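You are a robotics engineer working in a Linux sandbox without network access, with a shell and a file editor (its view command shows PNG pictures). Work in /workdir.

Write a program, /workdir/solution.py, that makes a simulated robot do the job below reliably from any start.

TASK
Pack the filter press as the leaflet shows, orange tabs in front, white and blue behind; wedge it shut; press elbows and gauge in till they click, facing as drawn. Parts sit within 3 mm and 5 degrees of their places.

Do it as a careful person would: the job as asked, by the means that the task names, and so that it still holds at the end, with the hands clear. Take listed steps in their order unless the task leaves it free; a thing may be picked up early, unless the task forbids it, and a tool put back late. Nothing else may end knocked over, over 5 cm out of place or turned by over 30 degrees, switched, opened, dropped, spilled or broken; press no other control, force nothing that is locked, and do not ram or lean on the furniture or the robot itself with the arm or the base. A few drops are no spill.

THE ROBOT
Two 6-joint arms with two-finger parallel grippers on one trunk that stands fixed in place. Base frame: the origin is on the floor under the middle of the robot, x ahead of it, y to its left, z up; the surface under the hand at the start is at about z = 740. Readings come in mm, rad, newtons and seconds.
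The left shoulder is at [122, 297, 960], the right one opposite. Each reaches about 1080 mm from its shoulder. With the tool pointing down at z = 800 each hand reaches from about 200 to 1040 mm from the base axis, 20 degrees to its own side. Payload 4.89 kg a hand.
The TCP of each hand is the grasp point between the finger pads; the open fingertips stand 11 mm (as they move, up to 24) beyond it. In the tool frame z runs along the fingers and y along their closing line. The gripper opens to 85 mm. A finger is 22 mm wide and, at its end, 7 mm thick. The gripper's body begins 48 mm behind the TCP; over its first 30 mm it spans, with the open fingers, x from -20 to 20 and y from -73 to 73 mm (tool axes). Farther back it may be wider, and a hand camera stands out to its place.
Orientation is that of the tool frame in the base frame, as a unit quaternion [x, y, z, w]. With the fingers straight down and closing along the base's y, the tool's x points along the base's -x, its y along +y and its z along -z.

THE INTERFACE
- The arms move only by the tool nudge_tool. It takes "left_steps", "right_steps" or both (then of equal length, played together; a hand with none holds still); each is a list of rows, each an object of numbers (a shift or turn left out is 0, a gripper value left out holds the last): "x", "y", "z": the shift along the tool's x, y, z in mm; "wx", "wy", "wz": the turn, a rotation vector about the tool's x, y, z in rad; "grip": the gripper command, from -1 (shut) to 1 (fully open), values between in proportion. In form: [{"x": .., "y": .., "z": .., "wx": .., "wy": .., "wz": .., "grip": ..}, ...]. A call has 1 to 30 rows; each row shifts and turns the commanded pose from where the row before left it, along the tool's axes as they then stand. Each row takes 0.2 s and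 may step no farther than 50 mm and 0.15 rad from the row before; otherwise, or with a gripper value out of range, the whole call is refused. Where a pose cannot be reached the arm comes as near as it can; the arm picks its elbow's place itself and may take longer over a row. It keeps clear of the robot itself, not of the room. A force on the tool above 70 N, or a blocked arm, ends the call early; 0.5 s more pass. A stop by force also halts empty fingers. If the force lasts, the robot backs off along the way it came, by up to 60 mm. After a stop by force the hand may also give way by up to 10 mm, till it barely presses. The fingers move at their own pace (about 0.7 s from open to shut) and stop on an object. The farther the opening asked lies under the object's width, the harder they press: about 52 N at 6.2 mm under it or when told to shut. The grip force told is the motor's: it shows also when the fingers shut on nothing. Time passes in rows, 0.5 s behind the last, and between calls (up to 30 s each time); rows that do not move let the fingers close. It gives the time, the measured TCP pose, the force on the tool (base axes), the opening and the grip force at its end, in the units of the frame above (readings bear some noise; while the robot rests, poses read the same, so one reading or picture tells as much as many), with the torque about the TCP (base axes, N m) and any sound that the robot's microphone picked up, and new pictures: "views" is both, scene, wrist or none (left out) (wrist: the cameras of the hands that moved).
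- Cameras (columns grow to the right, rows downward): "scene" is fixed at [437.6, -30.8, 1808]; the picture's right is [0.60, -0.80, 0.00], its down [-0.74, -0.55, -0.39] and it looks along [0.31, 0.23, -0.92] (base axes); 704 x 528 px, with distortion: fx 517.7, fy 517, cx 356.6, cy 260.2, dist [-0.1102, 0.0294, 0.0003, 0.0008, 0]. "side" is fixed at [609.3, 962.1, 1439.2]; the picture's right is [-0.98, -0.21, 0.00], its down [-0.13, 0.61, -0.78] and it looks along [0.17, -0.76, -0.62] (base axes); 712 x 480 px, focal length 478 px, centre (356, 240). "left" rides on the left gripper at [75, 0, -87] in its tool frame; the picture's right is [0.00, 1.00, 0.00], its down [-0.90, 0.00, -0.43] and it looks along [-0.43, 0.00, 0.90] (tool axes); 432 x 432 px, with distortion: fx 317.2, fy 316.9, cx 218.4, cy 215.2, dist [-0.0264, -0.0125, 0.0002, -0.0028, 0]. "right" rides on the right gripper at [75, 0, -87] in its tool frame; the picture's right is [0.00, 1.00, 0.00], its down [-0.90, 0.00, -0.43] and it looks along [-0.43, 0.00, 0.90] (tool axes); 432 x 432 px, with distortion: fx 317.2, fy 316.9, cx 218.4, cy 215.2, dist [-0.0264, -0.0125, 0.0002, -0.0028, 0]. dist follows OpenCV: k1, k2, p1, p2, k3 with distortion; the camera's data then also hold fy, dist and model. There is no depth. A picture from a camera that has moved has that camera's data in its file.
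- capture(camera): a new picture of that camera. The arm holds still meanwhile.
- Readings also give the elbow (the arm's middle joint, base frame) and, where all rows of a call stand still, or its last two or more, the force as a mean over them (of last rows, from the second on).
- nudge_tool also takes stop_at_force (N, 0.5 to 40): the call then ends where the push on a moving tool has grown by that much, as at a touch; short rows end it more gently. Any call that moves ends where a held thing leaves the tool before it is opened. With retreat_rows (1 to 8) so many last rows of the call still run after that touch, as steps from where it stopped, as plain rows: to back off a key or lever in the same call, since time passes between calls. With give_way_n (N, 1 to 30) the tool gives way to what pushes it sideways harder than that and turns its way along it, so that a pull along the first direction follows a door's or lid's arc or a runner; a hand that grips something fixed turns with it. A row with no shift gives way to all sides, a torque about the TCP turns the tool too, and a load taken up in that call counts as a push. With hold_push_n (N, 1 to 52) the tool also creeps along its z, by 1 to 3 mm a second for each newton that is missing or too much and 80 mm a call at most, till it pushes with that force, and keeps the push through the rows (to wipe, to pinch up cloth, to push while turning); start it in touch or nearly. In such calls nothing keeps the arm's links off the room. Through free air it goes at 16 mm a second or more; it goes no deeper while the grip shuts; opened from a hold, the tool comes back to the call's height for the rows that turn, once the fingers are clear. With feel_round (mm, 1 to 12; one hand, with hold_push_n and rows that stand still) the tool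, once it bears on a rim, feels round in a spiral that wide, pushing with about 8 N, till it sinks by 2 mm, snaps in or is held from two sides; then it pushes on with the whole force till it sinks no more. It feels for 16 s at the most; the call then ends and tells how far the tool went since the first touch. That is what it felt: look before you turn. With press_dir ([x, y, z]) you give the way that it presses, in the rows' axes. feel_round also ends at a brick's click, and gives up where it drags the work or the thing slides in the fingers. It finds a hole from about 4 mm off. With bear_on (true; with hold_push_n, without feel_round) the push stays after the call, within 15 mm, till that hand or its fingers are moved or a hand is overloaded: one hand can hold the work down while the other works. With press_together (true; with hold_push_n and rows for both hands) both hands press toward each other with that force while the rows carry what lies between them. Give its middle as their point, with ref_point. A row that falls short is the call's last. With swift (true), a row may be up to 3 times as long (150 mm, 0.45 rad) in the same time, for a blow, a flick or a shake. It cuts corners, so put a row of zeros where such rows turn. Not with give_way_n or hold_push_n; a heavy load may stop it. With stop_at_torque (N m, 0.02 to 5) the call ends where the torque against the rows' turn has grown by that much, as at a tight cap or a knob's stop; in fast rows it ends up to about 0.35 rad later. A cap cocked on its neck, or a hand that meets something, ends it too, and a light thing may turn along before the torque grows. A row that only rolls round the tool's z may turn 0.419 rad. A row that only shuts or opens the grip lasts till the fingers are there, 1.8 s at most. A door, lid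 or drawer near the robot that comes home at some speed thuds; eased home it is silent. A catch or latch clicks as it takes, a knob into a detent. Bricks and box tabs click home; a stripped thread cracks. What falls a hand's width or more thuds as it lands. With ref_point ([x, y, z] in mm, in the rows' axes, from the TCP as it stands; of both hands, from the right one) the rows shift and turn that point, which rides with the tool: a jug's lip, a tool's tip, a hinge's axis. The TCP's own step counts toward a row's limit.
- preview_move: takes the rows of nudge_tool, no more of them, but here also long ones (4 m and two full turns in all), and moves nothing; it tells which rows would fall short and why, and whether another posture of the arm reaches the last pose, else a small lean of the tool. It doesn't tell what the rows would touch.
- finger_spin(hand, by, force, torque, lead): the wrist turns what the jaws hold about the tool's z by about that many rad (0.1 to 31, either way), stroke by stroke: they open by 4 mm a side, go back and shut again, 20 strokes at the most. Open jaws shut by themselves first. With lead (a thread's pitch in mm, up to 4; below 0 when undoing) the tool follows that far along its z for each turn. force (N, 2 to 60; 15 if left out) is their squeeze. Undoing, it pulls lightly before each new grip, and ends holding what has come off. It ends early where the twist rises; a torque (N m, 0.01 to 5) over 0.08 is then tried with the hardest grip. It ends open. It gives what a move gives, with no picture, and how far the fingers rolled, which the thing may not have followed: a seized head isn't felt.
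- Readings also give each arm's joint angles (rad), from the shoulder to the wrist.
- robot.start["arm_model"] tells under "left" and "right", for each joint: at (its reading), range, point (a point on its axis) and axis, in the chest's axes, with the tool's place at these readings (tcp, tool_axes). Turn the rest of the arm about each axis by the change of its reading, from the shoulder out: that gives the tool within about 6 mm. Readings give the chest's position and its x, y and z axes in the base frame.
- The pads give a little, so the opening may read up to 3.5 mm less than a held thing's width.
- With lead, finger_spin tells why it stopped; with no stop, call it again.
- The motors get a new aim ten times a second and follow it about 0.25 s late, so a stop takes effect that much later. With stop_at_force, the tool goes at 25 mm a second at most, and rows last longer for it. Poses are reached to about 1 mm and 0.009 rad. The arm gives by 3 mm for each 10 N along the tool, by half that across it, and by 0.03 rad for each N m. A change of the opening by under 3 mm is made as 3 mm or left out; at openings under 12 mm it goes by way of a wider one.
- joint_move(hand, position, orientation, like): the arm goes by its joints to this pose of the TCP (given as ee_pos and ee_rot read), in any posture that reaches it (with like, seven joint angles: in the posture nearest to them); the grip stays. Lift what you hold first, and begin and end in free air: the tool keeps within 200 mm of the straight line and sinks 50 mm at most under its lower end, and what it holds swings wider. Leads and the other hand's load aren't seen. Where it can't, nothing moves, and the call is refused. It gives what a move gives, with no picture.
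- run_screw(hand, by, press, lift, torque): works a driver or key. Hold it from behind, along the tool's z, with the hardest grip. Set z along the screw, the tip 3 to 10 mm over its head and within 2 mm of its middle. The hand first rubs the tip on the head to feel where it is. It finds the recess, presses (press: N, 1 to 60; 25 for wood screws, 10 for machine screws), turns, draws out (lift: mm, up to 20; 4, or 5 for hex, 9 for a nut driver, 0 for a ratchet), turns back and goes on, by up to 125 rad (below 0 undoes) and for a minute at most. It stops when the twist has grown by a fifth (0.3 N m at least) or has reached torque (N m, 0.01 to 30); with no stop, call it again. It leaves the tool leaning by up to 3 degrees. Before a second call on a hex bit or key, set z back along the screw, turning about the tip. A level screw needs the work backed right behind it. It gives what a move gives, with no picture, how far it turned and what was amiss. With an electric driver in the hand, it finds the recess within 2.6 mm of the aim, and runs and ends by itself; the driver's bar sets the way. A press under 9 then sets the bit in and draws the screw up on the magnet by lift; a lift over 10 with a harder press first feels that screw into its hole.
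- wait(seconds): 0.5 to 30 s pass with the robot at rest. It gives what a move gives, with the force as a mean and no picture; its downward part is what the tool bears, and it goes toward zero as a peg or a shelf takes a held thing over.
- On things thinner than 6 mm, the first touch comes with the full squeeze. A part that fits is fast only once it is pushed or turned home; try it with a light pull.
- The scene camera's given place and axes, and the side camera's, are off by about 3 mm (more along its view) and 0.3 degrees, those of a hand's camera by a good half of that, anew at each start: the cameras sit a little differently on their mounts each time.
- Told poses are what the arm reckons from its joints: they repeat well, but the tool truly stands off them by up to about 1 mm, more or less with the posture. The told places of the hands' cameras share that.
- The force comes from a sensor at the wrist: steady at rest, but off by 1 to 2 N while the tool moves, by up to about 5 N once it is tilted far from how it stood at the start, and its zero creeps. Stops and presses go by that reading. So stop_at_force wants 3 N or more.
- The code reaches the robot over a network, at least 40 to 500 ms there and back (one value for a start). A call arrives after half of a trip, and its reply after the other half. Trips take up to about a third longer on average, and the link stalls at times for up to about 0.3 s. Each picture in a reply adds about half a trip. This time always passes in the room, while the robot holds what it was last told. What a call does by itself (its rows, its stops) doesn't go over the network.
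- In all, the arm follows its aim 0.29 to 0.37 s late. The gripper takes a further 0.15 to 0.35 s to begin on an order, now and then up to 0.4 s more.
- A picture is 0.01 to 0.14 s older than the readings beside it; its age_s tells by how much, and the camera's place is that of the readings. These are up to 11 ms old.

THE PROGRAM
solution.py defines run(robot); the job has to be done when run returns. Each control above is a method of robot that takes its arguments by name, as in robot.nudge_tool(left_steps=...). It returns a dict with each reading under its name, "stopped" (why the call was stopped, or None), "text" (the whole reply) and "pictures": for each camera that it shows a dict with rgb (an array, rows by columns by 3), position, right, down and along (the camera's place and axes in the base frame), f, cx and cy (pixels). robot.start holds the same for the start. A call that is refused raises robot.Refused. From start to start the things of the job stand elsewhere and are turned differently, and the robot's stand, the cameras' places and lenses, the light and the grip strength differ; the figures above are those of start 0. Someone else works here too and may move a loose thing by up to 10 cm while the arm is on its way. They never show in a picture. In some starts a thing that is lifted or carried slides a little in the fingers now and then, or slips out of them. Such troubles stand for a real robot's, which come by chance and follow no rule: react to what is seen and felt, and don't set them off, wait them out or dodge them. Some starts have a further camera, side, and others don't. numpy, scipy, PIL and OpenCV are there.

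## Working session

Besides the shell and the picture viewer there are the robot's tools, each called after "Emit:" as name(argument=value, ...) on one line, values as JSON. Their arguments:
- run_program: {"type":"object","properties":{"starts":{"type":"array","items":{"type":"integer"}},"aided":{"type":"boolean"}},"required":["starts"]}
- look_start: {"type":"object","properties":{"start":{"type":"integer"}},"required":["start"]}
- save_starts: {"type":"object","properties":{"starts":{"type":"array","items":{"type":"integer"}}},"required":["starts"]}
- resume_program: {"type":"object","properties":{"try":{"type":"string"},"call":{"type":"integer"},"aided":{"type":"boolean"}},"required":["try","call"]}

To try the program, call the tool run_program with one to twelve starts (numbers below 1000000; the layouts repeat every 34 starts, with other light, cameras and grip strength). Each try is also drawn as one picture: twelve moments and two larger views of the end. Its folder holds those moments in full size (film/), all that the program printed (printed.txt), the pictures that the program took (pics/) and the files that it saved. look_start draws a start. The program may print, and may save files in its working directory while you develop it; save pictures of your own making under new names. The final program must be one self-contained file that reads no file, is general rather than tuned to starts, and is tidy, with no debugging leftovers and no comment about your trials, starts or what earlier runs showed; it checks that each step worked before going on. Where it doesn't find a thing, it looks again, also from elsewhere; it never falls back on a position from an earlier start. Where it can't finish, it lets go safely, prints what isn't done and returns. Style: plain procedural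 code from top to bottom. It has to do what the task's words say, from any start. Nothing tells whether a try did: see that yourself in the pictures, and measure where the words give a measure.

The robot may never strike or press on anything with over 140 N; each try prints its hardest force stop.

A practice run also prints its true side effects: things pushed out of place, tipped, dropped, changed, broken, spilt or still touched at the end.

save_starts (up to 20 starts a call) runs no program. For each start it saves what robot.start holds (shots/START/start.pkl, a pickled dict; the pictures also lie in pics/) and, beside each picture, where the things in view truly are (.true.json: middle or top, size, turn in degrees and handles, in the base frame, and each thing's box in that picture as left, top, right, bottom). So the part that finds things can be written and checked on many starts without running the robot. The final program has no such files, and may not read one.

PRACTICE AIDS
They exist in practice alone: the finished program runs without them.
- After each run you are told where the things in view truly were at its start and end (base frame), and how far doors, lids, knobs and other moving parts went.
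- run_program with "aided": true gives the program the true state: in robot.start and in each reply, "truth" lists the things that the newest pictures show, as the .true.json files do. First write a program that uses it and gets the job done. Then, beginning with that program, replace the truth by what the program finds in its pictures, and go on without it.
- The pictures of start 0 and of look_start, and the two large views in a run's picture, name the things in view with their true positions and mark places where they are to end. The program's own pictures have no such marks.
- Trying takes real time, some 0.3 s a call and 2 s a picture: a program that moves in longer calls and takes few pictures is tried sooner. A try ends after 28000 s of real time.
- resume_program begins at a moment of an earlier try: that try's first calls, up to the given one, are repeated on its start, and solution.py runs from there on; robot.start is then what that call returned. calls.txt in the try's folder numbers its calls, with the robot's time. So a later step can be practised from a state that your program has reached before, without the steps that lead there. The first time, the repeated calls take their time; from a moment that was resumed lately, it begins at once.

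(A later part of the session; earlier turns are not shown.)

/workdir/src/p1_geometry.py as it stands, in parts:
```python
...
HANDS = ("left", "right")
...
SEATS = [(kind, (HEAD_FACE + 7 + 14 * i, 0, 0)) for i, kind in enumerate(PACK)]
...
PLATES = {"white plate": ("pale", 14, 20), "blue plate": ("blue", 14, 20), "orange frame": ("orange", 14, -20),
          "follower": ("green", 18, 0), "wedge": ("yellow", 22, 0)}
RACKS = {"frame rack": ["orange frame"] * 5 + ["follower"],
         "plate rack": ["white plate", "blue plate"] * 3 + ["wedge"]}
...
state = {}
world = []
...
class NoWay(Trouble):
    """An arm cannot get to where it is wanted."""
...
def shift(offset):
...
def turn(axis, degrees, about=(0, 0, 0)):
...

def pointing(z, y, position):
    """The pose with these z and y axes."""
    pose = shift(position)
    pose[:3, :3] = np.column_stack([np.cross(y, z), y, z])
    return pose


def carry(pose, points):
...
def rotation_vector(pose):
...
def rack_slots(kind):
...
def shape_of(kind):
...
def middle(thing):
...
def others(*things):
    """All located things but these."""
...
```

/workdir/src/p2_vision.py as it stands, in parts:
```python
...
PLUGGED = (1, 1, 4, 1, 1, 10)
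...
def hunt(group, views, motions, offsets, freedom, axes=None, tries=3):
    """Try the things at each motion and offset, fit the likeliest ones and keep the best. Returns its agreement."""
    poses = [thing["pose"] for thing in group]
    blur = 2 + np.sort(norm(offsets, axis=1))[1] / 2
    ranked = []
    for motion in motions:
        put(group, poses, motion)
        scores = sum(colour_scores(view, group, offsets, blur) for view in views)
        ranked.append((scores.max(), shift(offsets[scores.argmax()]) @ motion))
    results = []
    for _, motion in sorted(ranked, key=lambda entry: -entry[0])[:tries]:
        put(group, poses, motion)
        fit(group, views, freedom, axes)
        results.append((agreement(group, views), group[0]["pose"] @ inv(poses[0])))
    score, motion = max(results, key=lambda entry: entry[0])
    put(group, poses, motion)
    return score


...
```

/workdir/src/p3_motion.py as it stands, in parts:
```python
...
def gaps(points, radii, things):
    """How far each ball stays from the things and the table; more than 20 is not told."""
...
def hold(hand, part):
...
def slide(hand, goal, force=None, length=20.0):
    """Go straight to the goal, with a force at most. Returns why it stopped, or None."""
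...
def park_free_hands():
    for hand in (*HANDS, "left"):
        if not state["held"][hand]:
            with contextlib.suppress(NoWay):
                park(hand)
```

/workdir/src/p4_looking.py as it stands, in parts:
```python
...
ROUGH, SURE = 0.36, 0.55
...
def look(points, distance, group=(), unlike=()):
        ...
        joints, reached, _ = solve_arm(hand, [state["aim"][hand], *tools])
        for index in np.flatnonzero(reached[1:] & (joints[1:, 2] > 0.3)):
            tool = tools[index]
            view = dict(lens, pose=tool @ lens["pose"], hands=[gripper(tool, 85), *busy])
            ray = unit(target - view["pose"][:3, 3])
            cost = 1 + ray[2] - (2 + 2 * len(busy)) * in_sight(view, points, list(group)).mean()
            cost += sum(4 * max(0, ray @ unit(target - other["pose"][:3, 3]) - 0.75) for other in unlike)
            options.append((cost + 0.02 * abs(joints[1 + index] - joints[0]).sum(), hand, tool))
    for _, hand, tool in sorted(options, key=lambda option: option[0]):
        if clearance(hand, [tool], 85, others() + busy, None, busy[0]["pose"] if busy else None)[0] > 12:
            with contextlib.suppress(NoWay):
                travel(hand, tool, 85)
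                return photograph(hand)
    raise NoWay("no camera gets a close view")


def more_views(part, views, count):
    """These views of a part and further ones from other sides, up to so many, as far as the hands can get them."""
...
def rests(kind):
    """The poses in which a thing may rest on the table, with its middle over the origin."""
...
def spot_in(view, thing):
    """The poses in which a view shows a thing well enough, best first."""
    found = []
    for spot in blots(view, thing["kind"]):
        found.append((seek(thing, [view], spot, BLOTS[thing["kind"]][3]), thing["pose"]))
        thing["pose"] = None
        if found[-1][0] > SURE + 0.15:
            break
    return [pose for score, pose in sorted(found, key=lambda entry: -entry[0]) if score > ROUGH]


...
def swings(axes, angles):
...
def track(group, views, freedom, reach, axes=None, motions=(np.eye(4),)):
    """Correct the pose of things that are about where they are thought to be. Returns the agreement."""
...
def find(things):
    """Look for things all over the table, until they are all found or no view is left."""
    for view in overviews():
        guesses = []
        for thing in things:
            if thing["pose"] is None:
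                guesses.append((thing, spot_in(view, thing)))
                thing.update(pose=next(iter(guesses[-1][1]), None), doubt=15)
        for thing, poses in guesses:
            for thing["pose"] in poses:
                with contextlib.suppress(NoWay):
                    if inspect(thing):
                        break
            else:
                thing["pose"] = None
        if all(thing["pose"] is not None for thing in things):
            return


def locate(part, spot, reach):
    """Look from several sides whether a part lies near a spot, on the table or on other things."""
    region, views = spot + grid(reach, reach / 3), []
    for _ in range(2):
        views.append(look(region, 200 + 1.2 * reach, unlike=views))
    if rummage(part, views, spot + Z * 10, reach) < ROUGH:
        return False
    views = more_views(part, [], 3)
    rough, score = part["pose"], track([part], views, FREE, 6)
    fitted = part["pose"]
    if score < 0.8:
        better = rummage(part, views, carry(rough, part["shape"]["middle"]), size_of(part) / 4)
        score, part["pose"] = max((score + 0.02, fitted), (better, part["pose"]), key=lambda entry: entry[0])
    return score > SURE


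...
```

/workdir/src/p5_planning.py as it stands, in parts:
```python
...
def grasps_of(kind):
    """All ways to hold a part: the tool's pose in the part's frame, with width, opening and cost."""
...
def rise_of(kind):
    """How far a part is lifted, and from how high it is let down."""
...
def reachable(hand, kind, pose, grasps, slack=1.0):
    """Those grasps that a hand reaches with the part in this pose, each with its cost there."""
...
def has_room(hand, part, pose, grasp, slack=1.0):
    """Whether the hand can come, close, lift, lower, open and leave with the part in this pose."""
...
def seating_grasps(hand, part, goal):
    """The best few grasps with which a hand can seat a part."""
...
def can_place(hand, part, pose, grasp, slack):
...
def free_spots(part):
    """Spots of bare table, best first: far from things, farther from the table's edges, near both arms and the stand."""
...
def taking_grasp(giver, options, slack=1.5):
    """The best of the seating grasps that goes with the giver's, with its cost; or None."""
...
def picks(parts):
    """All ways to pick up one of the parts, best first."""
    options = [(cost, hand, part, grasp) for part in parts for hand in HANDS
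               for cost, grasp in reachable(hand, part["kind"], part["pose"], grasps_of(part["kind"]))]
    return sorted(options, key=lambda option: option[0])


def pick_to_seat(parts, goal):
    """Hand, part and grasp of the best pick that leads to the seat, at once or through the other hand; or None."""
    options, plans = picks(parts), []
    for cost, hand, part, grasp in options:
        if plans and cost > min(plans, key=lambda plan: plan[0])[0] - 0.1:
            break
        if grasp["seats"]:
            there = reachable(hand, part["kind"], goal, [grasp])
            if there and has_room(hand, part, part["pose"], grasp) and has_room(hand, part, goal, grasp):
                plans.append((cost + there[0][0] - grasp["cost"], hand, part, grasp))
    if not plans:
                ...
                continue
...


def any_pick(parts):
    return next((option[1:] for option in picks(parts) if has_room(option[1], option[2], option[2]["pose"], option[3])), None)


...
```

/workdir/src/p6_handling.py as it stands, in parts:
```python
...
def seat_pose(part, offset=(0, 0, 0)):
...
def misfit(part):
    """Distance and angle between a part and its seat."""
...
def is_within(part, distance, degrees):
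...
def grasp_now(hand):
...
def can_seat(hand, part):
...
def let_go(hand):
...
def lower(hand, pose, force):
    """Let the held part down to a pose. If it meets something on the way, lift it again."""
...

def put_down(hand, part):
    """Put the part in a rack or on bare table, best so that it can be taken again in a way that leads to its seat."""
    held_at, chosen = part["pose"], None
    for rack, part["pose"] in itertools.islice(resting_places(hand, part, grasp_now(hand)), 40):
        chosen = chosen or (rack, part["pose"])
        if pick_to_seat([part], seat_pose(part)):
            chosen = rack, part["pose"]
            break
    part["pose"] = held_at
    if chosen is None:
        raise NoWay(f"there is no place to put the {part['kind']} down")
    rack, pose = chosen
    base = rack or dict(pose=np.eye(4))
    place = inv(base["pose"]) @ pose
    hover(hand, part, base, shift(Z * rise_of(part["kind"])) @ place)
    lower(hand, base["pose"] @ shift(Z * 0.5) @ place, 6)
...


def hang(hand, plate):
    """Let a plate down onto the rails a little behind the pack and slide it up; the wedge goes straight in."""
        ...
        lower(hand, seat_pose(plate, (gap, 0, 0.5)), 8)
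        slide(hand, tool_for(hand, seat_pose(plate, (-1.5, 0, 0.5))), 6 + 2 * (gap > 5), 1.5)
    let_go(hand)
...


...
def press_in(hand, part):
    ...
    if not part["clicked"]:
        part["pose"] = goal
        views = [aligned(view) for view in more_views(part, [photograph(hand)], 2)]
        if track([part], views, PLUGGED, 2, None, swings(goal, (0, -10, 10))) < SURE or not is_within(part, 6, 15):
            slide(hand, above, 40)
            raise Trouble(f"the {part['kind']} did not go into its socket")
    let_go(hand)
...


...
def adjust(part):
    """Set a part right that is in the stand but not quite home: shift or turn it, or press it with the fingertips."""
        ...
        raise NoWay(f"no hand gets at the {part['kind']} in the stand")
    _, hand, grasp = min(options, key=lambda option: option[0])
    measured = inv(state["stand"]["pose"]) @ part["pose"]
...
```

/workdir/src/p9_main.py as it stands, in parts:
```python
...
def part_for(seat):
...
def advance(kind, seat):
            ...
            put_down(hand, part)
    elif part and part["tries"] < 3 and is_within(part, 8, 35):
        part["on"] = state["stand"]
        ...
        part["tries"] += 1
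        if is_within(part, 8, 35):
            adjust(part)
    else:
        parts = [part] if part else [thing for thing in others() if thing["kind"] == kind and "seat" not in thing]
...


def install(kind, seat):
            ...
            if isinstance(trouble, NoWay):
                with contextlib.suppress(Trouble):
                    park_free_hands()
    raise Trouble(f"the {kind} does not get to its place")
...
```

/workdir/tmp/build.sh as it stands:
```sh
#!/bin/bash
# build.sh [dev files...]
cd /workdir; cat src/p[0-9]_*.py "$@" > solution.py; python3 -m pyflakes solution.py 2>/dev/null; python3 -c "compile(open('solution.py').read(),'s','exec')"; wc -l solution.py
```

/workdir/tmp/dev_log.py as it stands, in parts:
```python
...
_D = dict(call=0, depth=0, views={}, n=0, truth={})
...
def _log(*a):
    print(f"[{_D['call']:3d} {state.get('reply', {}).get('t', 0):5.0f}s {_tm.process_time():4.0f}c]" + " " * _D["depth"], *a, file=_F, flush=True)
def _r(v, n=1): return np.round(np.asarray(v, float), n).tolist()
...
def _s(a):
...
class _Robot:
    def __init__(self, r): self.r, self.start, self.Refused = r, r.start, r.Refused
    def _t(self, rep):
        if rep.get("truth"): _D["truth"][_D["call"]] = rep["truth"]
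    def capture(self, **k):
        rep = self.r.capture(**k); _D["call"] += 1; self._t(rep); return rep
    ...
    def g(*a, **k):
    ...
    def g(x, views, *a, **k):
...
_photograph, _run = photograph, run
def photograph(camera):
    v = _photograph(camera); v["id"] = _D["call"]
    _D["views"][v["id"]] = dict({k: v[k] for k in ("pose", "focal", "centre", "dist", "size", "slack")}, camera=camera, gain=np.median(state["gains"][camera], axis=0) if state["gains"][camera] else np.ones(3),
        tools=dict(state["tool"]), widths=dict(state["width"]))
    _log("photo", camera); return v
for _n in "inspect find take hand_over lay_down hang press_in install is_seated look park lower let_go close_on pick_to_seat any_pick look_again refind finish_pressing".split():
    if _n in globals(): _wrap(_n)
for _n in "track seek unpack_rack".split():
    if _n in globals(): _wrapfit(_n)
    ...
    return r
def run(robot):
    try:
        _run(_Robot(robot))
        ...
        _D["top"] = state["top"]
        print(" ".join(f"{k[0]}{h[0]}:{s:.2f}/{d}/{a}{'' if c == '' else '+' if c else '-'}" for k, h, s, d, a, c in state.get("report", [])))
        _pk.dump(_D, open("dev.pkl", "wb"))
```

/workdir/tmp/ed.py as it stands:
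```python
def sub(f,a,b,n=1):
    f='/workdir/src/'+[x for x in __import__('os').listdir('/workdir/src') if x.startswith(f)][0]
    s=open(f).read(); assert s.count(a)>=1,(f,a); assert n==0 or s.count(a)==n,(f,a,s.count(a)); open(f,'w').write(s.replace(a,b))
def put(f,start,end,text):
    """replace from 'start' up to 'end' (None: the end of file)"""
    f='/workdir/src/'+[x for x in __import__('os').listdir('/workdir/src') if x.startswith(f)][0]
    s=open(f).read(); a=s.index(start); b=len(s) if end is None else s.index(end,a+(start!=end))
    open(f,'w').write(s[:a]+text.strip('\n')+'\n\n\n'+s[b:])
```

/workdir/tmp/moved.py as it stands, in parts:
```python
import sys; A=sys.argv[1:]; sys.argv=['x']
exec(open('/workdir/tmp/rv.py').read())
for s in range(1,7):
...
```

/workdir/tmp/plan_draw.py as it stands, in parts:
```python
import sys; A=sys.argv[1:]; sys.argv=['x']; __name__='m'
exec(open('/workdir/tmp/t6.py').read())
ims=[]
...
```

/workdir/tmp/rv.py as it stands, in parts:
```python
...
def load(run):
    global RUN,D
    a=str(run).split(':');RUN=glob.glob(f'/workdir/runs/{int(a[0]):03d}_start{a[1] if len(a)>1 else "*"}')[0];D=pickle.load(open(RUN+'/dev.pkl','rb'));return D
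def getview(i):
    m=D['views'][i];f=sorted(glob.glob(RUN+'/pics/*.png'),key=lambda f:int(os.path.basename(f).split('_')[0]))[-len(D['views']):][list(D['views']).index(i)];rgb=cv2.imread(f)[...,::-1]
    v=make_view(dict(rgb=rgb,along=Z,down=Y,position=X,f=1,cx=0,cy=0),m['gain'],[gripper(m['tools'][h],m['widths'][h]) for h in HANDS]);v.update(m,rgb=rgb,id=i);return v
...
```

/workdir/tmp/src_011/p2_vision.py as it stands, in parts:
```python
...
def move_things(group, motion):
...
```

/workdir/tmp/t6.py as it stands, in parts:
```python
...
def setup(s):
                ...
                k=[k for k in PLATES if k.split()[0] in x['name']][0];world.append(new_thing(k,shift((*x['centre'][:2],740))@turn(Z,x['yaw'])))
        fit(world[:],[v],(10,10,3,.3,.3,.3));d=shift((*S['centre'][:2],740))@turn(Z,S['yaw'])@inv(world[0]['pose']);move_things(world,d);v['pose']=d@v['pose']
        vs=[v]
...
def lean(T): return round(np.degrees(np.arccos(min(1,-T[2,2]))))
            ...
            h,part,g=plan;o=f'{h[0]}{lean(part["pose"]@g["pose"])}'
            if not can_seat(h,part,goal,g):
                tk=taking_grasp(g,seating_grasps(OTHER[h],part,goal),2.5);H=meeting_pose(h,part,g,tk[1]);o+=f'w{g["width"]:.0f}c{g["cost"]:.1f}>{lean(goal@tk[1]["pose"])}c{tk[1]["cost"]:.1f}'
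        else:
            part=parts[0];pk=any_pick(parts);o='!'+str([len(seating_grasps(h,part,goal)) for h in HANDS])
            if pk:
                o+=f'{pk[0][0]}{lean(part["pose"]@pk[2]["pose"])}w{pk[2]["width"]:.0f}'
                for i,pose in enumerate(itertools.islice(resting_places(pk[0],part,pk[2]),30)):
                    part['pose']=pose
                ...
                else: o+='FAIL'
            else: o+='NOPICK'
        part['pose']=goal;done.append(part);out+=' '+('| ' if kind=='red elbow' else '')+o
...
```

```bash
cd /workdir; python3 - <<'E'
exec(open('/workdir/tmp/ed.py').read())
sub('p9','''part["tries"] < 3 and is_within(part, 8, 35):''','''part["tries"] <= 3 and is_within(part, 8, 35):''')
sub('p9','''        if is_within(part, 8, 35):
            adjust(part)
    else:''','''        if part["tries"] <= 3 and is_within(part, 8, 35):
            adjust(part)
    else:''')
sub('p6','''        part["pose"] = goal
        views = [aligned(view) for view in more_views(part, [photograph(hand)], 2)]
        if track([part], views, PLUGGED, 2, None, swings(goal, (0, -10, 10))) < SURE or not is_within(part, 6, 15):
            slide(hand, above, 40)
''','''        carried, part["pose"] = state["held"][hand], goal
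        hold(hand, part)
        views = [aligned(view) for view in more_views(part, [photograph(hand)], 2)]
        if track([part], views, PLUGGED, 2, None, swings(goal, (0, -10, 10))) < SURE or not is_within(part, 6, 15):
            state["held"][hand] = carried
            slide(hand, above, 40)
''')
sub('p6','6 + 2 * (gap > 5), 1.5','6, 1.5')
sub('p4','views = more_views(part, [], 3)','views = more_views(part, [], 3) or views')
sub('p4','''            with contextlib.suppress(NoWay):
                if locate(''','''            with contextlib.suppress(Trouble):
                if locate(''')
s=open('/workdir/tmp/dev_log.py').read()
s=s.replace('state.get(\'reply\', {}).get(\'t\', 0)','_D.get(\'t\', 0)').replace('''    def _t(self, rep):
''','''    def _t(self, rep):
        _D["t"] = rep.get("t", _D.get("t", 0))
''')
s=s.replace('''    v = _photograph(camera); v["id"] = _D["call"]
''','''    v = _photograph(camera)
    if "id" in v: return v
    v["id"] = _D["call"]
''')
s=s.replace('"inspect find take hand_over lay_down hang press_in install is_seated look park lower let_go close_on pick_to_seat any_pick look_again refind finish_pressing"','"inspect find take hand_over put_down hang press_in install check adjust look lower close_on pick_to_seat any_pick find_part locate take_stock final_check"')
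s=s.replace('"track seek unpack_rack"','"track seek unpack_rack rummage"')
s=s.replace('''def run(robot):
''','''import io as _io, zlib as _zl
class _Pk(_pk.Pickler):
    def persistent_id(self, o):
        return next((t["kind"] for t in world if t["shape"] is o), None) if isinstance(o, dict) else None
def _save():
    st = {k: v for k, v in state.items() if k not in ("robot", "reply", "views")}
    st["lens"] = {h: {k: v for k, v in l.items() if k not in ("colours", "lab")} for h, l in st["lens"].items()}
    b = _io.BytesIO(); _Pk(b).dump((st, world, _D.get("seat"))); _D.setdefault("saves", {})[_D["call"]] = _zl.compress(b.getvalue())
_advance, _find_part, _install, _check, _aligned = advance, find_part, install, check, aligned
def advance(kind, seat):
    _save(); return _advance(kind, seat)
def find_part(part):
    _save(); return _find_part(part)
def install(kind, seat):
    _D["seat"] = seat; _install(kind, seat)
def check(part):
    r = _check(part); e = inv(seat_pose(part)) @ part["pose"]
    _log("   misfit", part["kind"], _r(carry(e, part["shape"]["middle"]) - part["shape"]["middle"]), _r(np.degrees(rotation_vector(e))), part["clicked"])
    return r
def aligned(view):
    r = _aligned(view); _log("   aligned", _s(view), _r(carry(r["pose"] @ inv(view["pose"]), middle(state["stand"])) - middle(state["stand"])))
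    r["id"] = view["id"] + 1000 * (1 + sum(k % 1000 == view["id"] and k > 999 for k in _D["views"])); _D["views"][r["id"]] = dict(_D["views"][view["id"]], pose=r["pose"])
    return r
def run(robot):
''')
a=s.index('        print(" ".join(f"{k[0]}'); b=s.index('        _pk.dump(_D')
s=s[:a]+'''        print(" ".join(f"{t['kind'][0]}{misfit(t)[0]:.1f}/{misfit(t)[1]:.1f}" + "*" * t["tries"] for _, seat in SEATS for t in [part_for(seat)] if t and t["pose"] is not None))
'''+s[b:]
open('/workdir/tmp/dev_log.py','w').write(s)
s=open('/workdir/tmp/rv.py').read()
s=s.replace("[-len(D['views']):][list(D['views']).index(i)]","[-len(K):][K.index(i%1000)]").replace("m=D['views'][i];","m=D['views'][i];K=[k for k in D['views'] if k<1000];")
open('/workdir/tmp/rv.py','w').write(s)
s=open('/workdir/tmp/t6.py').read()
s=s.replace("if not can_seat(h,part,goal,g):","if not (g['seats'] and can_place(h,part,goal,g,1)):").replace("for i,pose in enumerate(itertools","for i,(_,pose) in enumerate(itertools").replace("move_things(world,d)","put(world,[t['pose'] for t in world],d)")
s=s.replace("""c{tk[1]["cost"]:.1f}'""","""c{tk[1]["cost"]:.1f}@{H[:3,3].round().astype(int).tolist()}'""")
open('/workdir/tmp/t6.py','w').write(s)
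E
cat > tmp/mkresume.py <<'E'
# mkresume.py RUN:START CALL -> tmp/dev_resume.py
import sys,glob,pickle,base64
a=sys.argv[1].split(':');R=glob.glob(f'/workdir/runs/{int(a[0]):03d}_start{a[1]}')[0];D=pickle.load(open(R+'/dev.pkl','rb'))
if len(sys.argv)<3: print(sorted(D['saves']));sys.exit()
c=max(k for k in D['saves'] if k<=int(sys.argv[2]));print(R,'call',c)
open('/workdir/tmp/dev_resume.py','w').write(f'''
import base64 as _b64
class _Up(_pk.Unpickler):
    def persistent_load(self, k): return shape_of(k)
def start_up(robot):
    st, w, seat = _Up(_io.BytesIO(_zl.decompress(_b64.b64decode("{base64.b64encode(D['saves'][c]).decode()}")))).load()
    world[:] = w; state.update(st, robot=robot, views={{}}); _D["skip"] = [s for _, s in SEATS[:[s for _, s in SEATS].index(seat)]]; _D["call"] = {c}
def survey(): pass
_install2 = install
def install(kind, seat):
    if seat not in _D["skip"]: _install2(kind, seat)
''')
E
python3 tmp/t6.py 2 3 13 15 30 2>&1 | cut -c1-300
```

```text
2  r10 l0 r10 l0 r10 l0 r10 l0 r0 l0 r0 l0 r0 | l0w17c0.4>15c0.0@[649, 91, 821] l0w17c0.4>30c0.0@[648, 88, 824] r0w17c0.0>0c0.0@[629, 59, 803] 8s
3  r0 l0 r0 l0 r0 l0 r0 l0 r0 l0 r0 l0 r0 | l0w17c0.4>0c0.0@[622, 11, 855] l15w17c0.7>0c0.0@[628, 79, 856] l0w17c0.0>0c0.0@[621, 91, 843] 6s
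13  r0 l0 r0 l0 r0 l0 r0 l0 r0 l0 r0 l0 r0 | ![24, 24]l30w17ok0 l0w17c0.4>0c0.0@[662, -69, 855] l0w17c0.0>0c0.0@[649, -64, 843] 12s
15  l30 l10 r30 l10 r30 l10 r30 l20 r20 l20 r20 ![0, 24]l0w18FAIL r0 | r0w17c0.4>0c0.0@[720, -10, 811] r0w17c0.4>0c0.0@[720, -10, 811] r0w17c0.0>0c0.0@[714, 44, 803] 93s
30  l30 l0 l30 l0 r30 l0 r20 l0 r20 l0 r10 l10 r10 | r9w17c0.9>0c0.0@[698, 163, 814] ![24, 0]l0w17ok0 r0w17c0.0>0c0.0@[699, 54, 803] 11s
```

```bash
cd /workdir; cat > tmp/t8.py <<'E'
import sys; sys.argv=['x']; __name__='m'
exec(open('/workdir/tmp/t6.py').read())
setup(15);done=[]
for kind,seat in SEATS[:11]:
    p=[t for t in world if t['kind']==kind and not any(t is d for d in done)][0];p['pose']=state['stand']['pose']@shift(seat);done.append(p)
part=[t for t in world if t['kind']=='follower'][0];goal=state['stand']['pose']@shift(SEATS[11][1])
S=seating_grasps('right',part,goal);print([(round(c,1),g['pose'][:3,2].round(2).tolist(),g['pose'][:3,3].round().tolist()) for c,g in S[::4]])
O=[(c,g) for c,h,_,g in picks([part]) if h=='left' and has_room('left',part,part['pose'],g)]
print(len(O));
for c,g in O:
    if not g['seats']: print(round(c,1),g['pose'][:3,2].round(2),g['pose'][:3,3].round(),g['opening'],bool(taking_grasp(g,S,2.5)),bool(taking_grasp(g,S,1)))
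for rack in others():
    if rack['kind'] in RACKS:
        for x in rack_slots(rack['kind']):
            P=rack['pose']@shift((x,0,0));part['pose']=P
            print(rack['kind'],P[:3,3].round(),[len(reachable(h,'follower',P,grasps_of('follower'))) for h in HANDS], bool(pick_to_seat([part],goal)))
E
python3 tmp/t8.py
```

```text
[(np.float64(0.8), [-0.17, 0.0, -0.98], [7.0, 0.0, 122.0]), (np.float64(1.1), [-0.17, 0.0, -0.98], [11.0, 0.0, 121.0]), (np.float64(1.6), [-0.17, 0.0, -0.98], [7.0, 0.0, 125.0]), (np.float64(1.7), [-0.17, 0.0, -0.98], [7.0, 0.0, 122.0]), (np.float64(1.8), [0.0, 0.0, -1.0], [4.0, 0.0, 123.0]), (np.float64(1.9), [0.0, 0.0, -1.0], [8.0, 0.0, 126.0])]
612
frame rack [862. 230. 740.] [560, 16] False
frame rack [861. 268. 740.] [612, 0] False
frame rack [860. 306. 740.] [656, 0] False
frame rack [860. 344. 740.] [688, 0] False
frame rack [859. 382. 740.] [688, 0] False
frame rack [858. 420. 740.] [706, 0] False
plate rack [ 672. -483.  740.] [0, 752] False
plate rack [ 676. -445.  740.] [0, 720] True
plate rack [ 681. -408.  740.] [32, 704] True
plate rack [ 685. -370.  740.] [100, 704] True
plate rack [ 690. -332.  740.] [168, 704] True
plate rack [ 694. -295.  740.] [232, 704] True
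plate rack [ 699. -257.  740.] [276, 738] True
```

```bash
cd /workdir; python3 - <<'E'
exec(open('/workdir/tmp/ed.py').read())
put('p5','def any_pick(',None,'''
def resting_places(hand, part, grasps, slack):
    """Where the hand can put the part down, best first: a rack or None for bare table, the pose, and one of the grasps."""
    slots = [(rack, [rack["pose"] @ shift((x, 0, 0)) @ turn(Z, yaw) for yaw in (0, 180)])
             for rack in others() if rack["kind"] in RACKS and part["kind"] in PLATES for x in rack_slots(rack["kind"])]
    spots = [(None, [shift(spot) @ turn(Z, yaw) @ rest for rest in rests(part["kind"]) for yaw in range(0, 360, 30)])
             for spot in free_spots(part)]
    for rack, poses in slots + spots:
        options = [(ranked(reachable(hand, part["kind"], shift(Z * 2) @ pose, grasps, slack)), pose) for pose in poses]
        for _, there, pose in ranked((there[0][0], there, pose) for there, pose in options if there)[:4]:
            hull = carry(pose, part["shape"]["hull"]) + Z * 12
            if gaps(hull, np.zeros(len(hull)), others(part, rack)).min() > 8:
                fitting = (grasp for _, grasp in there[:40] if has_room(hand, part, shift(Z * 2) @ pose, grasp, slack))
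                yield from ((rack, pose, grasp) for grasp in itertools.islice(fitting, 1))


def best_rest(hand, part, grasps, goal, slack):
    """The first resting place from which the part can go on to its seat; or None."""
    for rack, pose, grasp in itertools.islice(resting_places(hand, part, grasps, slack), 30):
        now, part["pose"] = part["pose"], pose
        onward = pick_to_seat([part], goal)
        part["pose"] = now
        if onward:
            return rack, pose, grasp
    return None


def pick_to_rest(parts, goal):
    """Hand, part and grasp of a pick that leads to a better resting place, else of the best pick; or None."""
    options = [(hand, part, grasp) for _, hand, part, grasp in picks(parts) if has_room(hand, part, part["pose"], grasp)]
    for hand in dict.fromkeys(option[0] for option in options):
        part = next(part for who, part, _ in options if who == hand)
        rest = best_rest(hand, part, [grasp for who, one, grasp in options if who == hand and one is part], goal, 1.5)
        if rest:
            return hand, part, rest[2]
    return options[0] if options else None
''')
sub('p1','''def pointing(''','''def ranked(options):
    """Tuples in the order of their first item, a cost."""
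    return sorted(options, key=lambda option: option[0])


def pointing(''')
import re,os
for f in os.listdir('/workdir/src'):
    s=open('/workdir/src/'+f).read()
    s=s.replace('sorted(options, key=lambda option: option[0])','ranked(options)').replace('''    return ranked(options)


def pointing(''','''    return sorted(options, key=lambda option: option[0])


def pointing(''')
    s=s.replace('min(plans, key=lambda plan: plan[0])','ranked(plans)[0]').replace('min(options, key=lambda option: option[0])','ranked(options)[0]').replace('max(results, key=lambda entry: entry[0])','ranked(results)[-1]')
    open('/workdir/src/'+f,'w').write(s)
sub('p2','''    ranked = []
''','''    guesses = []
''')
sub('p2','ranked.append((scores.max(),','guesses.append((-scores.max(),')
sub('p2','sorted(ranked, key=lambda entry: -entry[0])[:tries]','ranked(guesses)[:tries]')
sub('p4','sorted(found, key=lambda entry: -entry[0])','ranked(found)[::-1]')
sub('p4','max((score + 0.02, fitted), (better, part["pose"]), key=lambda entry: entry[0])','ranked([(score + 0.02, fitted), (better, part["pose"])])[-1]')
put('p6','def put_down(','def hang(','''
def put_down(hand, part):
    """Put the part in a rack or on bare table, best so that it can be taken again in a way that leads to its seat."""
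    grasps = [grasp_now(hand)]
    rest = best_rest(hand, part, grasps, seat_pose(part), 0.5) or next(resting_places(hand, part, grasps, 0.5), None)
    if rest is None:
        raise NoWay(f"there is no place to put the {part['kind']} down")
    rack, pose, _ = rest
    base = rack or dict(pose=np.eye(4))
    place = inv(base["pose"]) @ pose
    hover(hand, part, base, shift(Z * rise_of(part["kind"])) @ place)
    lower(hand, base["pose"] @ shift(Z * 0.5) @ place, 6)
    let_go(hand)
    part.update(pose=base["pose"] @ place, on=rack)
''')
sub('p9','any_pick(parts)','pick_to_rest(parts, goal)')
s=open('/workdir/tmp/t6.py').read()
a=s.index("part=parts[0];pk=any_pick"); b=s.index("            else: o+='NOPICK'")
s=s[:a]+'''part=parts[0];pk=pick_to_rest(parts,goal);o='!'
            if pk:
                o+=f'{pk[0][0]}{lean(part["pose"]@pk[2]["pose"])}w{pk[2]["width"]:.0f}';r=best_rest(pk[0],pk[1],[pk[2]],goal,.5);o+=f'ok{r[1][:3,3].round()}' if r else 'FAIL'
'''+s[b:]
open('/workdir/tmp/t6.py','w').write(s)
s=open('/workdir/tmp/dev_log.py').read().replace('any_pick','pick_to_rest');open('/workdir/tmp/dev_log.py','w').write(s)
E
python3 tmp/t6.py 13 15 30 2>&1 | cut -c1-300
cat > tmp/dev_fit.py <<'E'
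# test: fittings only; the first press of each elbow is made with a yaw error
SEATS = SEATS[-3:]
_hover = hover
def hover(hand, part, base, place):
    _hover(hand, part, base, place)
    if part["kind"] == "red elbow" and not _D.get("once") and base is state["stand"]:
        _D["once"] = 1; part["pose"] = part["pose"] @ turn(Z, 9); hold(hand, part)
_push = push_down
def push_down(hand, **o):
    if state["held"][hand] and state["held"][hand][0]["kind"] != "red elbow" and not o: return
    _push(hand, **o)
E
tmp/build.sh tmp/dev_log.py tmp/dev_fit.py
```

```text
13  r0 l0 r0 l0 r0 l0 r0 l0 r0 l0 r0 l0 r0 | !l30w17ok[658. -94. 748.] l0w17c0.4>0c0.0@[662, -69, 855] l0w17c0.0>0c0.0@[649, -64, 843] 10s
15  l30 l10 r30 l10 r30 l10 r30 l20 r20 l20 r20 !l60w18ok[ 681. -408.  740.] r0 | r0w17c0.4>0c0.0@[720, -10, 811] r0w17c0.4>0c0.0@[720, -10, 811] r0w17c0.0>0c0.0@[714, 44, 803] 107s
30  l30 l0 l30 l0 r30 l0 r20 l0 r20 l0 r10 l10 r10 | r9w17c0.9>0c0.0@[698, 163, 814] !l0w17ok[703. -34. 748.] r0w17c0.0>0c0.0@[699, 54, 803] 12s
2033 solution.py
```

Emit:
run_program(starts=[6,5], aided=true)

```text
start 6: the program ran to its end; ended at 647 s after 244 calls; force stops 0; side effects: none; picture: runs/012_start6/film.png
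truly, at the start (base frame, mm): filter press stand middle [589.0, 42.0, 793.0], turned -13.0 degrees; white filter plate middle [561.0, -302.0, 812.0], turned -88.0 degrees; orange cake frame middle [698.0, 188.0, 812.0], turned -80.0 degrees; blue wash plate middle [563.0, -340.0, 812.0], turned -88.0 degrees; orange cake frame middle [692.0, 226.0, 812.0], turned -80.0 degrees; white filter plate middle [560.0, -264.0, 812.0], turned 92.0 degrees; orange cake frame middle [685.0, 263.0, 812.0], turned 100.0 degrees; blue wash plate middle [558.0, -226.0, 812.0], turned -88.0 degrees; orange cake frame middle [679.0, 300.0, 812.0], turned -80.0 degrees; white filter plate middle [555.0, -150.0, 812.0], turned -88.0 degrees; orange cake frame middle [673.0, 338.0, 812.0], turned -80.0 degrees; blue wash plate middle [557.0, -188.0, 812.0], turned -88.0 degrees; press follower middle [666.0, 375.0, 812.0], turned -80.0 degrees; closing wedge middle [564.0, -378.0, 812.0], turned -88.0 degrees; red feed elbow middle [539.0, 211.0, 747.0], turned 161.0 degrees; blue filtrate elbow middle [429.0, 305.0, 747.0], turned -154.0 degrees
truly, at the end (base frame, mm): filter press stand middle [579.0, 43.0, 793.0], turned -14.0 degrees; white filter plate middle [561.0, -302.0, 812.0], turned -88.0 degrees; orange cake frame middle [698.0, 188.0, 812.0], turned -80.0 degrees; blue wash plate middle [563.0, -340.0, 812.0], turned -88.0 degrees; orange cake frame middle [692.0, 226.0, 812.0], turned -80.0 degrees; white filter plate middle [560.0, -264.0, 812.0], turned 92.0 degrees; orange cake frame middle [685.0, 263.0, 812.0], turned 100.0 degrees; blue wash plate middle [558.0, -226.0, 812.0], turned -88.0 degrees; orange cake frame middle [679.0, 300.0, 812.0], turned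 -80.0 degrees; white filter plate middle [555.0, -150.0, 812.0], turned -88.0 degrees; orange cake frame middle [673.0, 338.0, 812.0], turned -80.0 degrees; blue wash plate middle [557.0, -188.0, 812.0], turned -88.0 degrees; press follower middle [666.0, 375.0, 812.0], turned -80.0 degrees; closing wedge middle [564.0, -378.0, 812.0], turned -88.0 degrees; red feed elbow middle [429.0, 53.0, 820.0], turned -11.0 degrees; blue filtrate elbow middle [441.0, 104.0, 820.0], turned -15.0 degrees
The press is packed, wedged and fitted.
r0.8/3.0 b1.0/1.3* g0.1/0.8*

start 5: the program ran to its end; ended at 605 s after 242 calls; force stops 0; side effects: none; picture: runs/012_start5/film.png
truly, at the start (base frame, mm): filter press stand middle [638.0, -6.0, 793.0], turned 176.0 degrees; white filter plate middle [627.0, -317.0, 812.0], turned -92.0 degrees; orange cake frame middle [710.0, 228.0, 812.0], turned -87.0 degrees; blue wash plate middle [626.0, -355.0, 812.0], turned -92.0 degrees; orange cake frame middle [708.0, 266.0, 812.0], turned -87.0 degrees; white filter plate middle [629.0, -279.0, 812.0], turned 88.0 degrees; orange cake frame middle [706.0, 304.0, 812.0], turned 93.0 degrees; blue wash plate middle [630.0, -241.0, 812.0], turned -92.0 degrees; orange cake frame middle [704.0, 342.0, 812.0], turned -87.0 degrees; white filter plate middle [632.0, -165.0, 812.0], turned -92.0 degrees; orange cake frame middle [702.0, 379.0, 812.0], turned -87.0 degrees; blue wash plate middle [631.0, -203.0, 812.0], turned -92.0 degrees; press follower middle [700.0, 417.0, 812.0], turned -87.0 degrees; closing wedge middle [625.0, -393.0, 812.0], turned -92.0 degrees; red feed elbow middle [491.0, 514.0, 747.0], turned -76.0 degrees; blue filtrate elbow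 middle [711.0, 115.0, 747.0], turned 153.0 degrees
truly, at the end (base frame, mm): filter press stand middle [641.0, -7.0, 793.0], turned 176.0 degrees; white filter plate middle [627.0, -317.0, 812.0], turned -92.0 degrees; orange cake frame middle [710.0, 228.0, 812.0], turned -87.0 degrees; blue wash plate middle [626.0, -355.0, 812.0], turned -92.0 degrees; orange cake frame middle [708.0, 266.0, 812.0], turned -87.0 degrees; white filter plate middle [629.0, -279.0, 812.0], turned 88.0 degrees; orange cake frame middle [706.0, 304.0, 812.0], turned 93.0 degrees; blue wash plate middle [630.0, -241.0, 812.0], turned -92.0 degrees; orange cake frame middle [704.0, 342.0, 812.0], turned -87.0 degrees; white filter plate middle [632.0, -165.0, 812.0], turned -92.0 degrees; orange cake frame middle [702.0, 379.0, 812.0], turned -87.0 degrees; blue wash plate middle [631.0, -203.0, 812.0], turned -92.0 degrees; press follower middle [700.0, 417.0, 812.0], turned -87.0 degrees; closing wedge middle [625.0, -393.0, 812.0], turned -92.0 degrees; red feed elbow middle [790.0, 8.0, 821.0], turned 178.0 degrees; blue filtrate elbow middle [786.0, -44.0, 820.0], turned 175.0 degrees
The press is packed, wedged and fitted.
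r1.7/2.5** b1.3/0.5 g1.3/0.1*
```

```bash
cd /workdir; cat > tmp/lg.sh <<'E'
#!/bin/bash
# lg.sh RUN:START FROMCALL TOCALL [width]
r=${1%:*}; s=${1#*:}; f=$(printf "/workdir/runs/%03d_start%s/log.txt" $r $s)
awk -v a=$2 -v b=$3 '{c=substr($0,2,index($0,"]"))+0; if(c>=a&&c<=b)print}' $f | sed -E 's/^\[ *([0-9]+) +[0-9]+s +[0-9]+c\] */\1 /; s/; the commanded pose.*//; s/stopped in row ([0-9]+) \([a-z]+ hand\):/STOP\1/; s/the force on the tool changed by as much as was asked/force/; s/the (left|right) tool went since the first touch:/went/; s/'"'"'//g; s/stop_at_force/saf/; s/ -> .* z \[.*\]$//; s/it sank and bears again, or is held from two sides/sank/' | grep -v "^[0-9]* photo\|^[0-9]* look pts\|track bar\|rack \[" | cut -c1-${4:-170}
E
chmod +x tmp/lg.sh; tmp/lg.sh 12:5 30 175 | grep -A200 "press_in" | grep -v "> .* w 8[45]" | head -110
```

```text
56 press_in right red elbow
57 > left 18  [278.5, 679.4, 1108.1] F [0.1, 0.2, -0.1] w 29.6
58 > right 30  [777.0, 10.3, 868.7] F [0.2, -0.3, 0.1] w 17.2
59 #76 track stand [v59] 0.7 moved [-0.2, 1.3, 0.0] [0.0, 0.0, 0.0]
61 aligned v61 [0.7, -0.3, -0.5]
61 #77 track red elbow [v59,v1061] 0.77 moved [-0.9, -0.0, -2.2] [0.8, -0.6, -0.2]
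63 > right 2  [775.9, 8.8, 870.3] F [-0.2, 0.0, -0.9] w 16.8
64 > right 13 {saf: 6} [775.8, 9.7, 852.7] F [-0.6, -1.1, 0.9] w 16.8 STOP13 force
65 > right 3 {hold_push_n: 52, feel_round: 4} [775.7, 9.7, 834.9] F [-2.0, 1.3, 4.4] w 16.8 went [-0.2, -0.1, -18.1] heard: snap STOP3 sank
66 > right 1  [775.6, 9.7, 834.9] F [0.1, 0.1, 0.3] w 30.4
67 > right 13 {saf: 15} [775.7, 9.8, 898.2] F [0.2, -0.3, -0.5] w 30.4
67 check red elbow
70 #78 track stand [v68] 0.73 moved [0.6, 0.2, 0.0] [0.0, -0.0, 0.2]
70 aligned v70 [0.1, -1.1, -1.2]
70 #79 track red elbow [v68,v1070] 0.84 moved [0.0, 1.0, 0.8] [-0.3, 0.1, -6.6]
72 #80 track stand [v68] 0.73 moved [0.0, 0.0, 0.0] [0.0, -0.0, 0.0]
72 aligned v70 [0.1, -1.2, -1.1]
72 aligned v72 [-0.6, -0.8, -0.9]
72 #81 track red elbow [v68,v2070,v1072] 0.83 moved [0.0, 1.1, 0.6] [-0.2, 0.2, -6.7]
72 = True
72 misfit red elbow [0.0, 1.1, 0.6] [-0.2, 0.2, -6.7] True
72 adjust red elbow
74 > left 23  [775.0, 8.2, 909.9] F [-0.5, 0.0, 0.3] w 30.4
75 #82 track stand [v75] 0.83 moved [-0.4, -1.1, -0.0] [-0.0, -0.0, -0.3]
75 #83 track red elbow [v75] 0.88 moved [-0.0, 0.2, 0.0] [-0.2, 0.4, -1.1]
75 close_on left red elbow grasp(w16.8 o29.8 c0.0)
76 > left 2  [776.7, 10.0, 895.0] F [-0.4, 0.5, 0.2] w 30.4
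77 > left 10 {saf: 7} [777.1, 10.0, 845.3] F [0.0, 0.1, 0.0] w 30.4
78 > left 1  [777.0, 9.7, 845.3] F [-0.7, -1.1, -0.2] w 16.8
79 > left 5 {stop_at_torque: 0.6} [777.0, 9.8, 845.3] F [-0.4, 1.0, 0.2] w 16.8
80 > left 1  [777.0, 9.8, 845.3] F [-0.4, 0.5, 0.4] w 29.9
81 > left 13 {saf: 15} [776.8, 9.8, 910.3] F [0.2, -0.1, 0.1] w 29.9
81 check red elbow
84 #84 track stand [v82] 0.73 moved [0.2, 0.3, -0.0] [0.0, -0.0, 0.2]
84 aligned v84 [0.3, -0.7, -1.5]
84 #85 track red elbow [v82,v1084] 0.87 moved [-0.0, 1.1, 0.8] [-0.3, 0.1, -6.9]
86 #86 track stand [v82] 0.73 moved [0.0, 0.1, 0.0] [0.0, -0.0, 0.0]
86 aligned v84 [0.3, -0.8, -1.4]
86 aligned v86 [-0.3, -0.0, -0.8]
86 #87 track red elbow [v82,v2084,v1086] 0.84 moved [-0.0, 1.1, 0.4] [-0.3, 0.1, -6.8]
86 = True
86 misfit red elbow [-0.0, 1.1, 0.4] [-0.3, 0.1, -6.8] True
86 adjust red elbow
88 > left 25  [777.2, 10.2, 910.7] F [-0.6, 0.1, 0.1] w 29.6
89 #88 track stand [v89] 0.82 moved [-0.1, -0.0, -0.0] [-0.0, -0.0, -0.1]
89 #89 track red elbow [v89] 0.85 moved [0.1, -0.0, 0.0] [-0.3, 0.3, -0.8]
89 close_on left red elbow grasp(w16.8 o29.8 c0.0)
90 > left 2  [776.9, 9.3, 895.8] F [-0.3, 0.3, -0.5] w 29.6
91 > left 10 {saf: 7} [777.0, 9.4, 845.9] F [-0.3, -0.5, 0.3] w 29.6
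92 > left 1  [777.1, 9.8, 845.9] F [-0.2, 0.0, 0.5] w 16.8
93 > left 5 {stop_at_torque: 0.6} [777.0, 9.9, 845.9] F [0.1, -0.2, -1.6] w 16.8
94 > left 1  [776.9, 9.7, 846.7] F [0.2, -0.1, 0.0] w 29.9
95 > left 13 {saf: 15} [776.9, 10.0, 911.9] F [0.2, -0.5, -0.2] w 29.9
95 check red elbow
98 #90 track stand [v96] 0.74 moved [0.1, 0.4, -0.0] [0.0, -0.0, 0.2]
98 aligned v98 [0.5, -0.9, -1.4]
98 #91 track red elbow [v96,v1098] 0.88 moved [0.0, 1.1, 0.7] [-0.2, 0.1, -6.9]
100 #92 track stand [v96] 0.74 moved [0.0, 0.1, 0.0] [0.0, -0.0, 0.1]
100 aligned v98 [0.5, -0.8, -1.2]
100 aligned v100 [-0.4, -0.5, -1.4]
100 #93 track red elbow [v96,v2098,v1100] 0.85 moved [-0.1, 1.2, 0.5] [-0.2, 0.2, -6.8]
100 = True
100 misfit red elbow [-0.1, 1.2, 0.5] [-0.2, 0.2, -6.8] True
100 adjust red elbow
102 > left 25  [776.1, 9.7, 910.3] F [-0.4, -0.5, 0.6] w 29.6
103 #94 track stand [v103] 0.83 moved [0.2, -0.2, 0.0] [-0.0, -0.0, -0.1]
103 #95 track red elbow [v103] 0.86 moved [-0.2, 0.1, 0.0] [-0.2, 0.5, -0.6]
103 close_on left red elbow grasp(w16.8 o29.8 c0.0)
104 > left 2  [776.2, 9.9, 895.4] F [0.1, -0.2, 0.9] w 29.6
105 > left 10 {saf: 7} [776.3, 9.5, 845.0] F [-0.4, -0.2, 0.6] w 29.6
106 > left 1  [776.3, 9.7, 845.0] F [-0.4, 0.7, 0.4] w 16.8
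107 > left 5 {stop_at_torque: 0.6} [776.3, 9.7, 844.9] F [0.3, 0.1, 0.5] w 16.8
108 > left 1  [776.3, 9.7, 844.9] F [-0.1, 0.2, 0.6] w 29.9
109 > left 13 {saf: 15} [776.4, 9.7, 909.8] F [-0.2, 0.0, 0.5] w 29.9
109 check red elbow
112 #96 track stand [v110] 0.76 moved [-0.3, 0.0, 0.0] [0.0, 0.0, 0.1]
112 aligned v112 [0.4, -0.7, -1.0]
112 #97 track red elbow [v110,v1112] 0.87 moved [-0.1, 1.1, 0.7] [-0.3, 0.0, -6.7]
114 #98 track stand [v110] 0.76 moved [0.0, 0.1, 0.0] [0.0, 0.0, 0.0]
114 aligned v112 [0.5, -0.6, -0.8]
114 aligned v114 [-0.3, -0.3, -1.3]
114 #99 track red elbow [v110,v2112,v1114] 0.84 moved [-0.1, 1.1, 0.3] [-0.3, 0.1, -6.7]
114 = True
114 misfit red elbow [-0.1, 1.1, 0.3] [-0.3, 0.1, -6.7] True
114 pick_to_seat [red elbow] [776.6, 9.7, 808.7] yaw 176.3 z [0.0, 0.0, 1.0]
114 = [left,red elbow,grasp(w16.8 o29.8 c0.0)]
114 take left red elbow grasp(w16.8 o29.8 c0.0)
116 > left 25  [776.8, 9.5, 910.4] F [-0.7, 0.0, 0.1] w 29.9
117 #100 track stand [v117] 0.81 moved [-0.2, -0.4, -0.0] [-0.0, -0.0, -0.1]
117 #101 track red elbow [v117] 0.84 moved [-0.0, 0.1, 0.0] [-0.2, 0.4, -0.9]
117 close_on left red elbow grasp(w16.8 o29.8 c0.0)
118 > left 2  [776.6, 9.3, 895.9] F [0.1, 0.4, 0.5] w 29.9
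119 > left 10 {saf: 7} [777.1, 9.5, 845.4] F [-0.6, 0.2, 0.4] w 29.9
120 > left 1  [777.1, 9.6, 845.5] F [-0.3, 0.4, 0.4] w 16.8
121 > left 9 {saf: 40} [776.8, 9.3, 890.7] F [0.5, -0.9, -0.4] w 16.8 heard: pop
122 #102 track red elbow [v122] 0.88 moved [0.1, 0.1, 1.3] [0.1, 4.0, -0.1]
122 press_in left red elbow
123 > left 4  [778.8, 9.4, 870.3] F [0.0, 0.1, 0.6] w 16.8
124 #103 track stand [v124] 0.7 moved [-3.2, 0.1, -0.0] [-0.0, -0.0, -0.4]
127 aligned v127 [0.8, -0.9, -1.5]
127 #104 track red elbow [v124,v1127] 0.83 moved [-0.3, 0.1, -0.6] [-0.2, -0.0, -0.3]
129 > left 2  [781.7, 8.4, 871.2] F [-0.1, 0.3, 0.6] w 16.8
130 > left 13 {saf: 6} [781.9, 8.5, 847.1] F [1.3, 1.8, 2.0] w 16.8
131 > left 3 {hold_push_n: 52} [782.0, 8.5, 846.7] F [-4.1, 4.3, 34.8] w 16.8
134 aligned v132 [0.1, -0.0, 0.1]
134 aligned v134 [1.5, -1.5, -0.1]
134 #105 track red elbow [v1132,v1134] 0.82 moved [-0.2, -0.2, 1.4] [-0.1, 0.1, -0.1]
135 > left 1  [782.2, 8.4, 847.0] F [0.2, -0.3, 0.5] w 30.4
136 > left 14 {saf: 15} [785.6, 8.0, 892.6] F [-0.2, -0.2, -0.1] w 30.4
136 check red elbow
```

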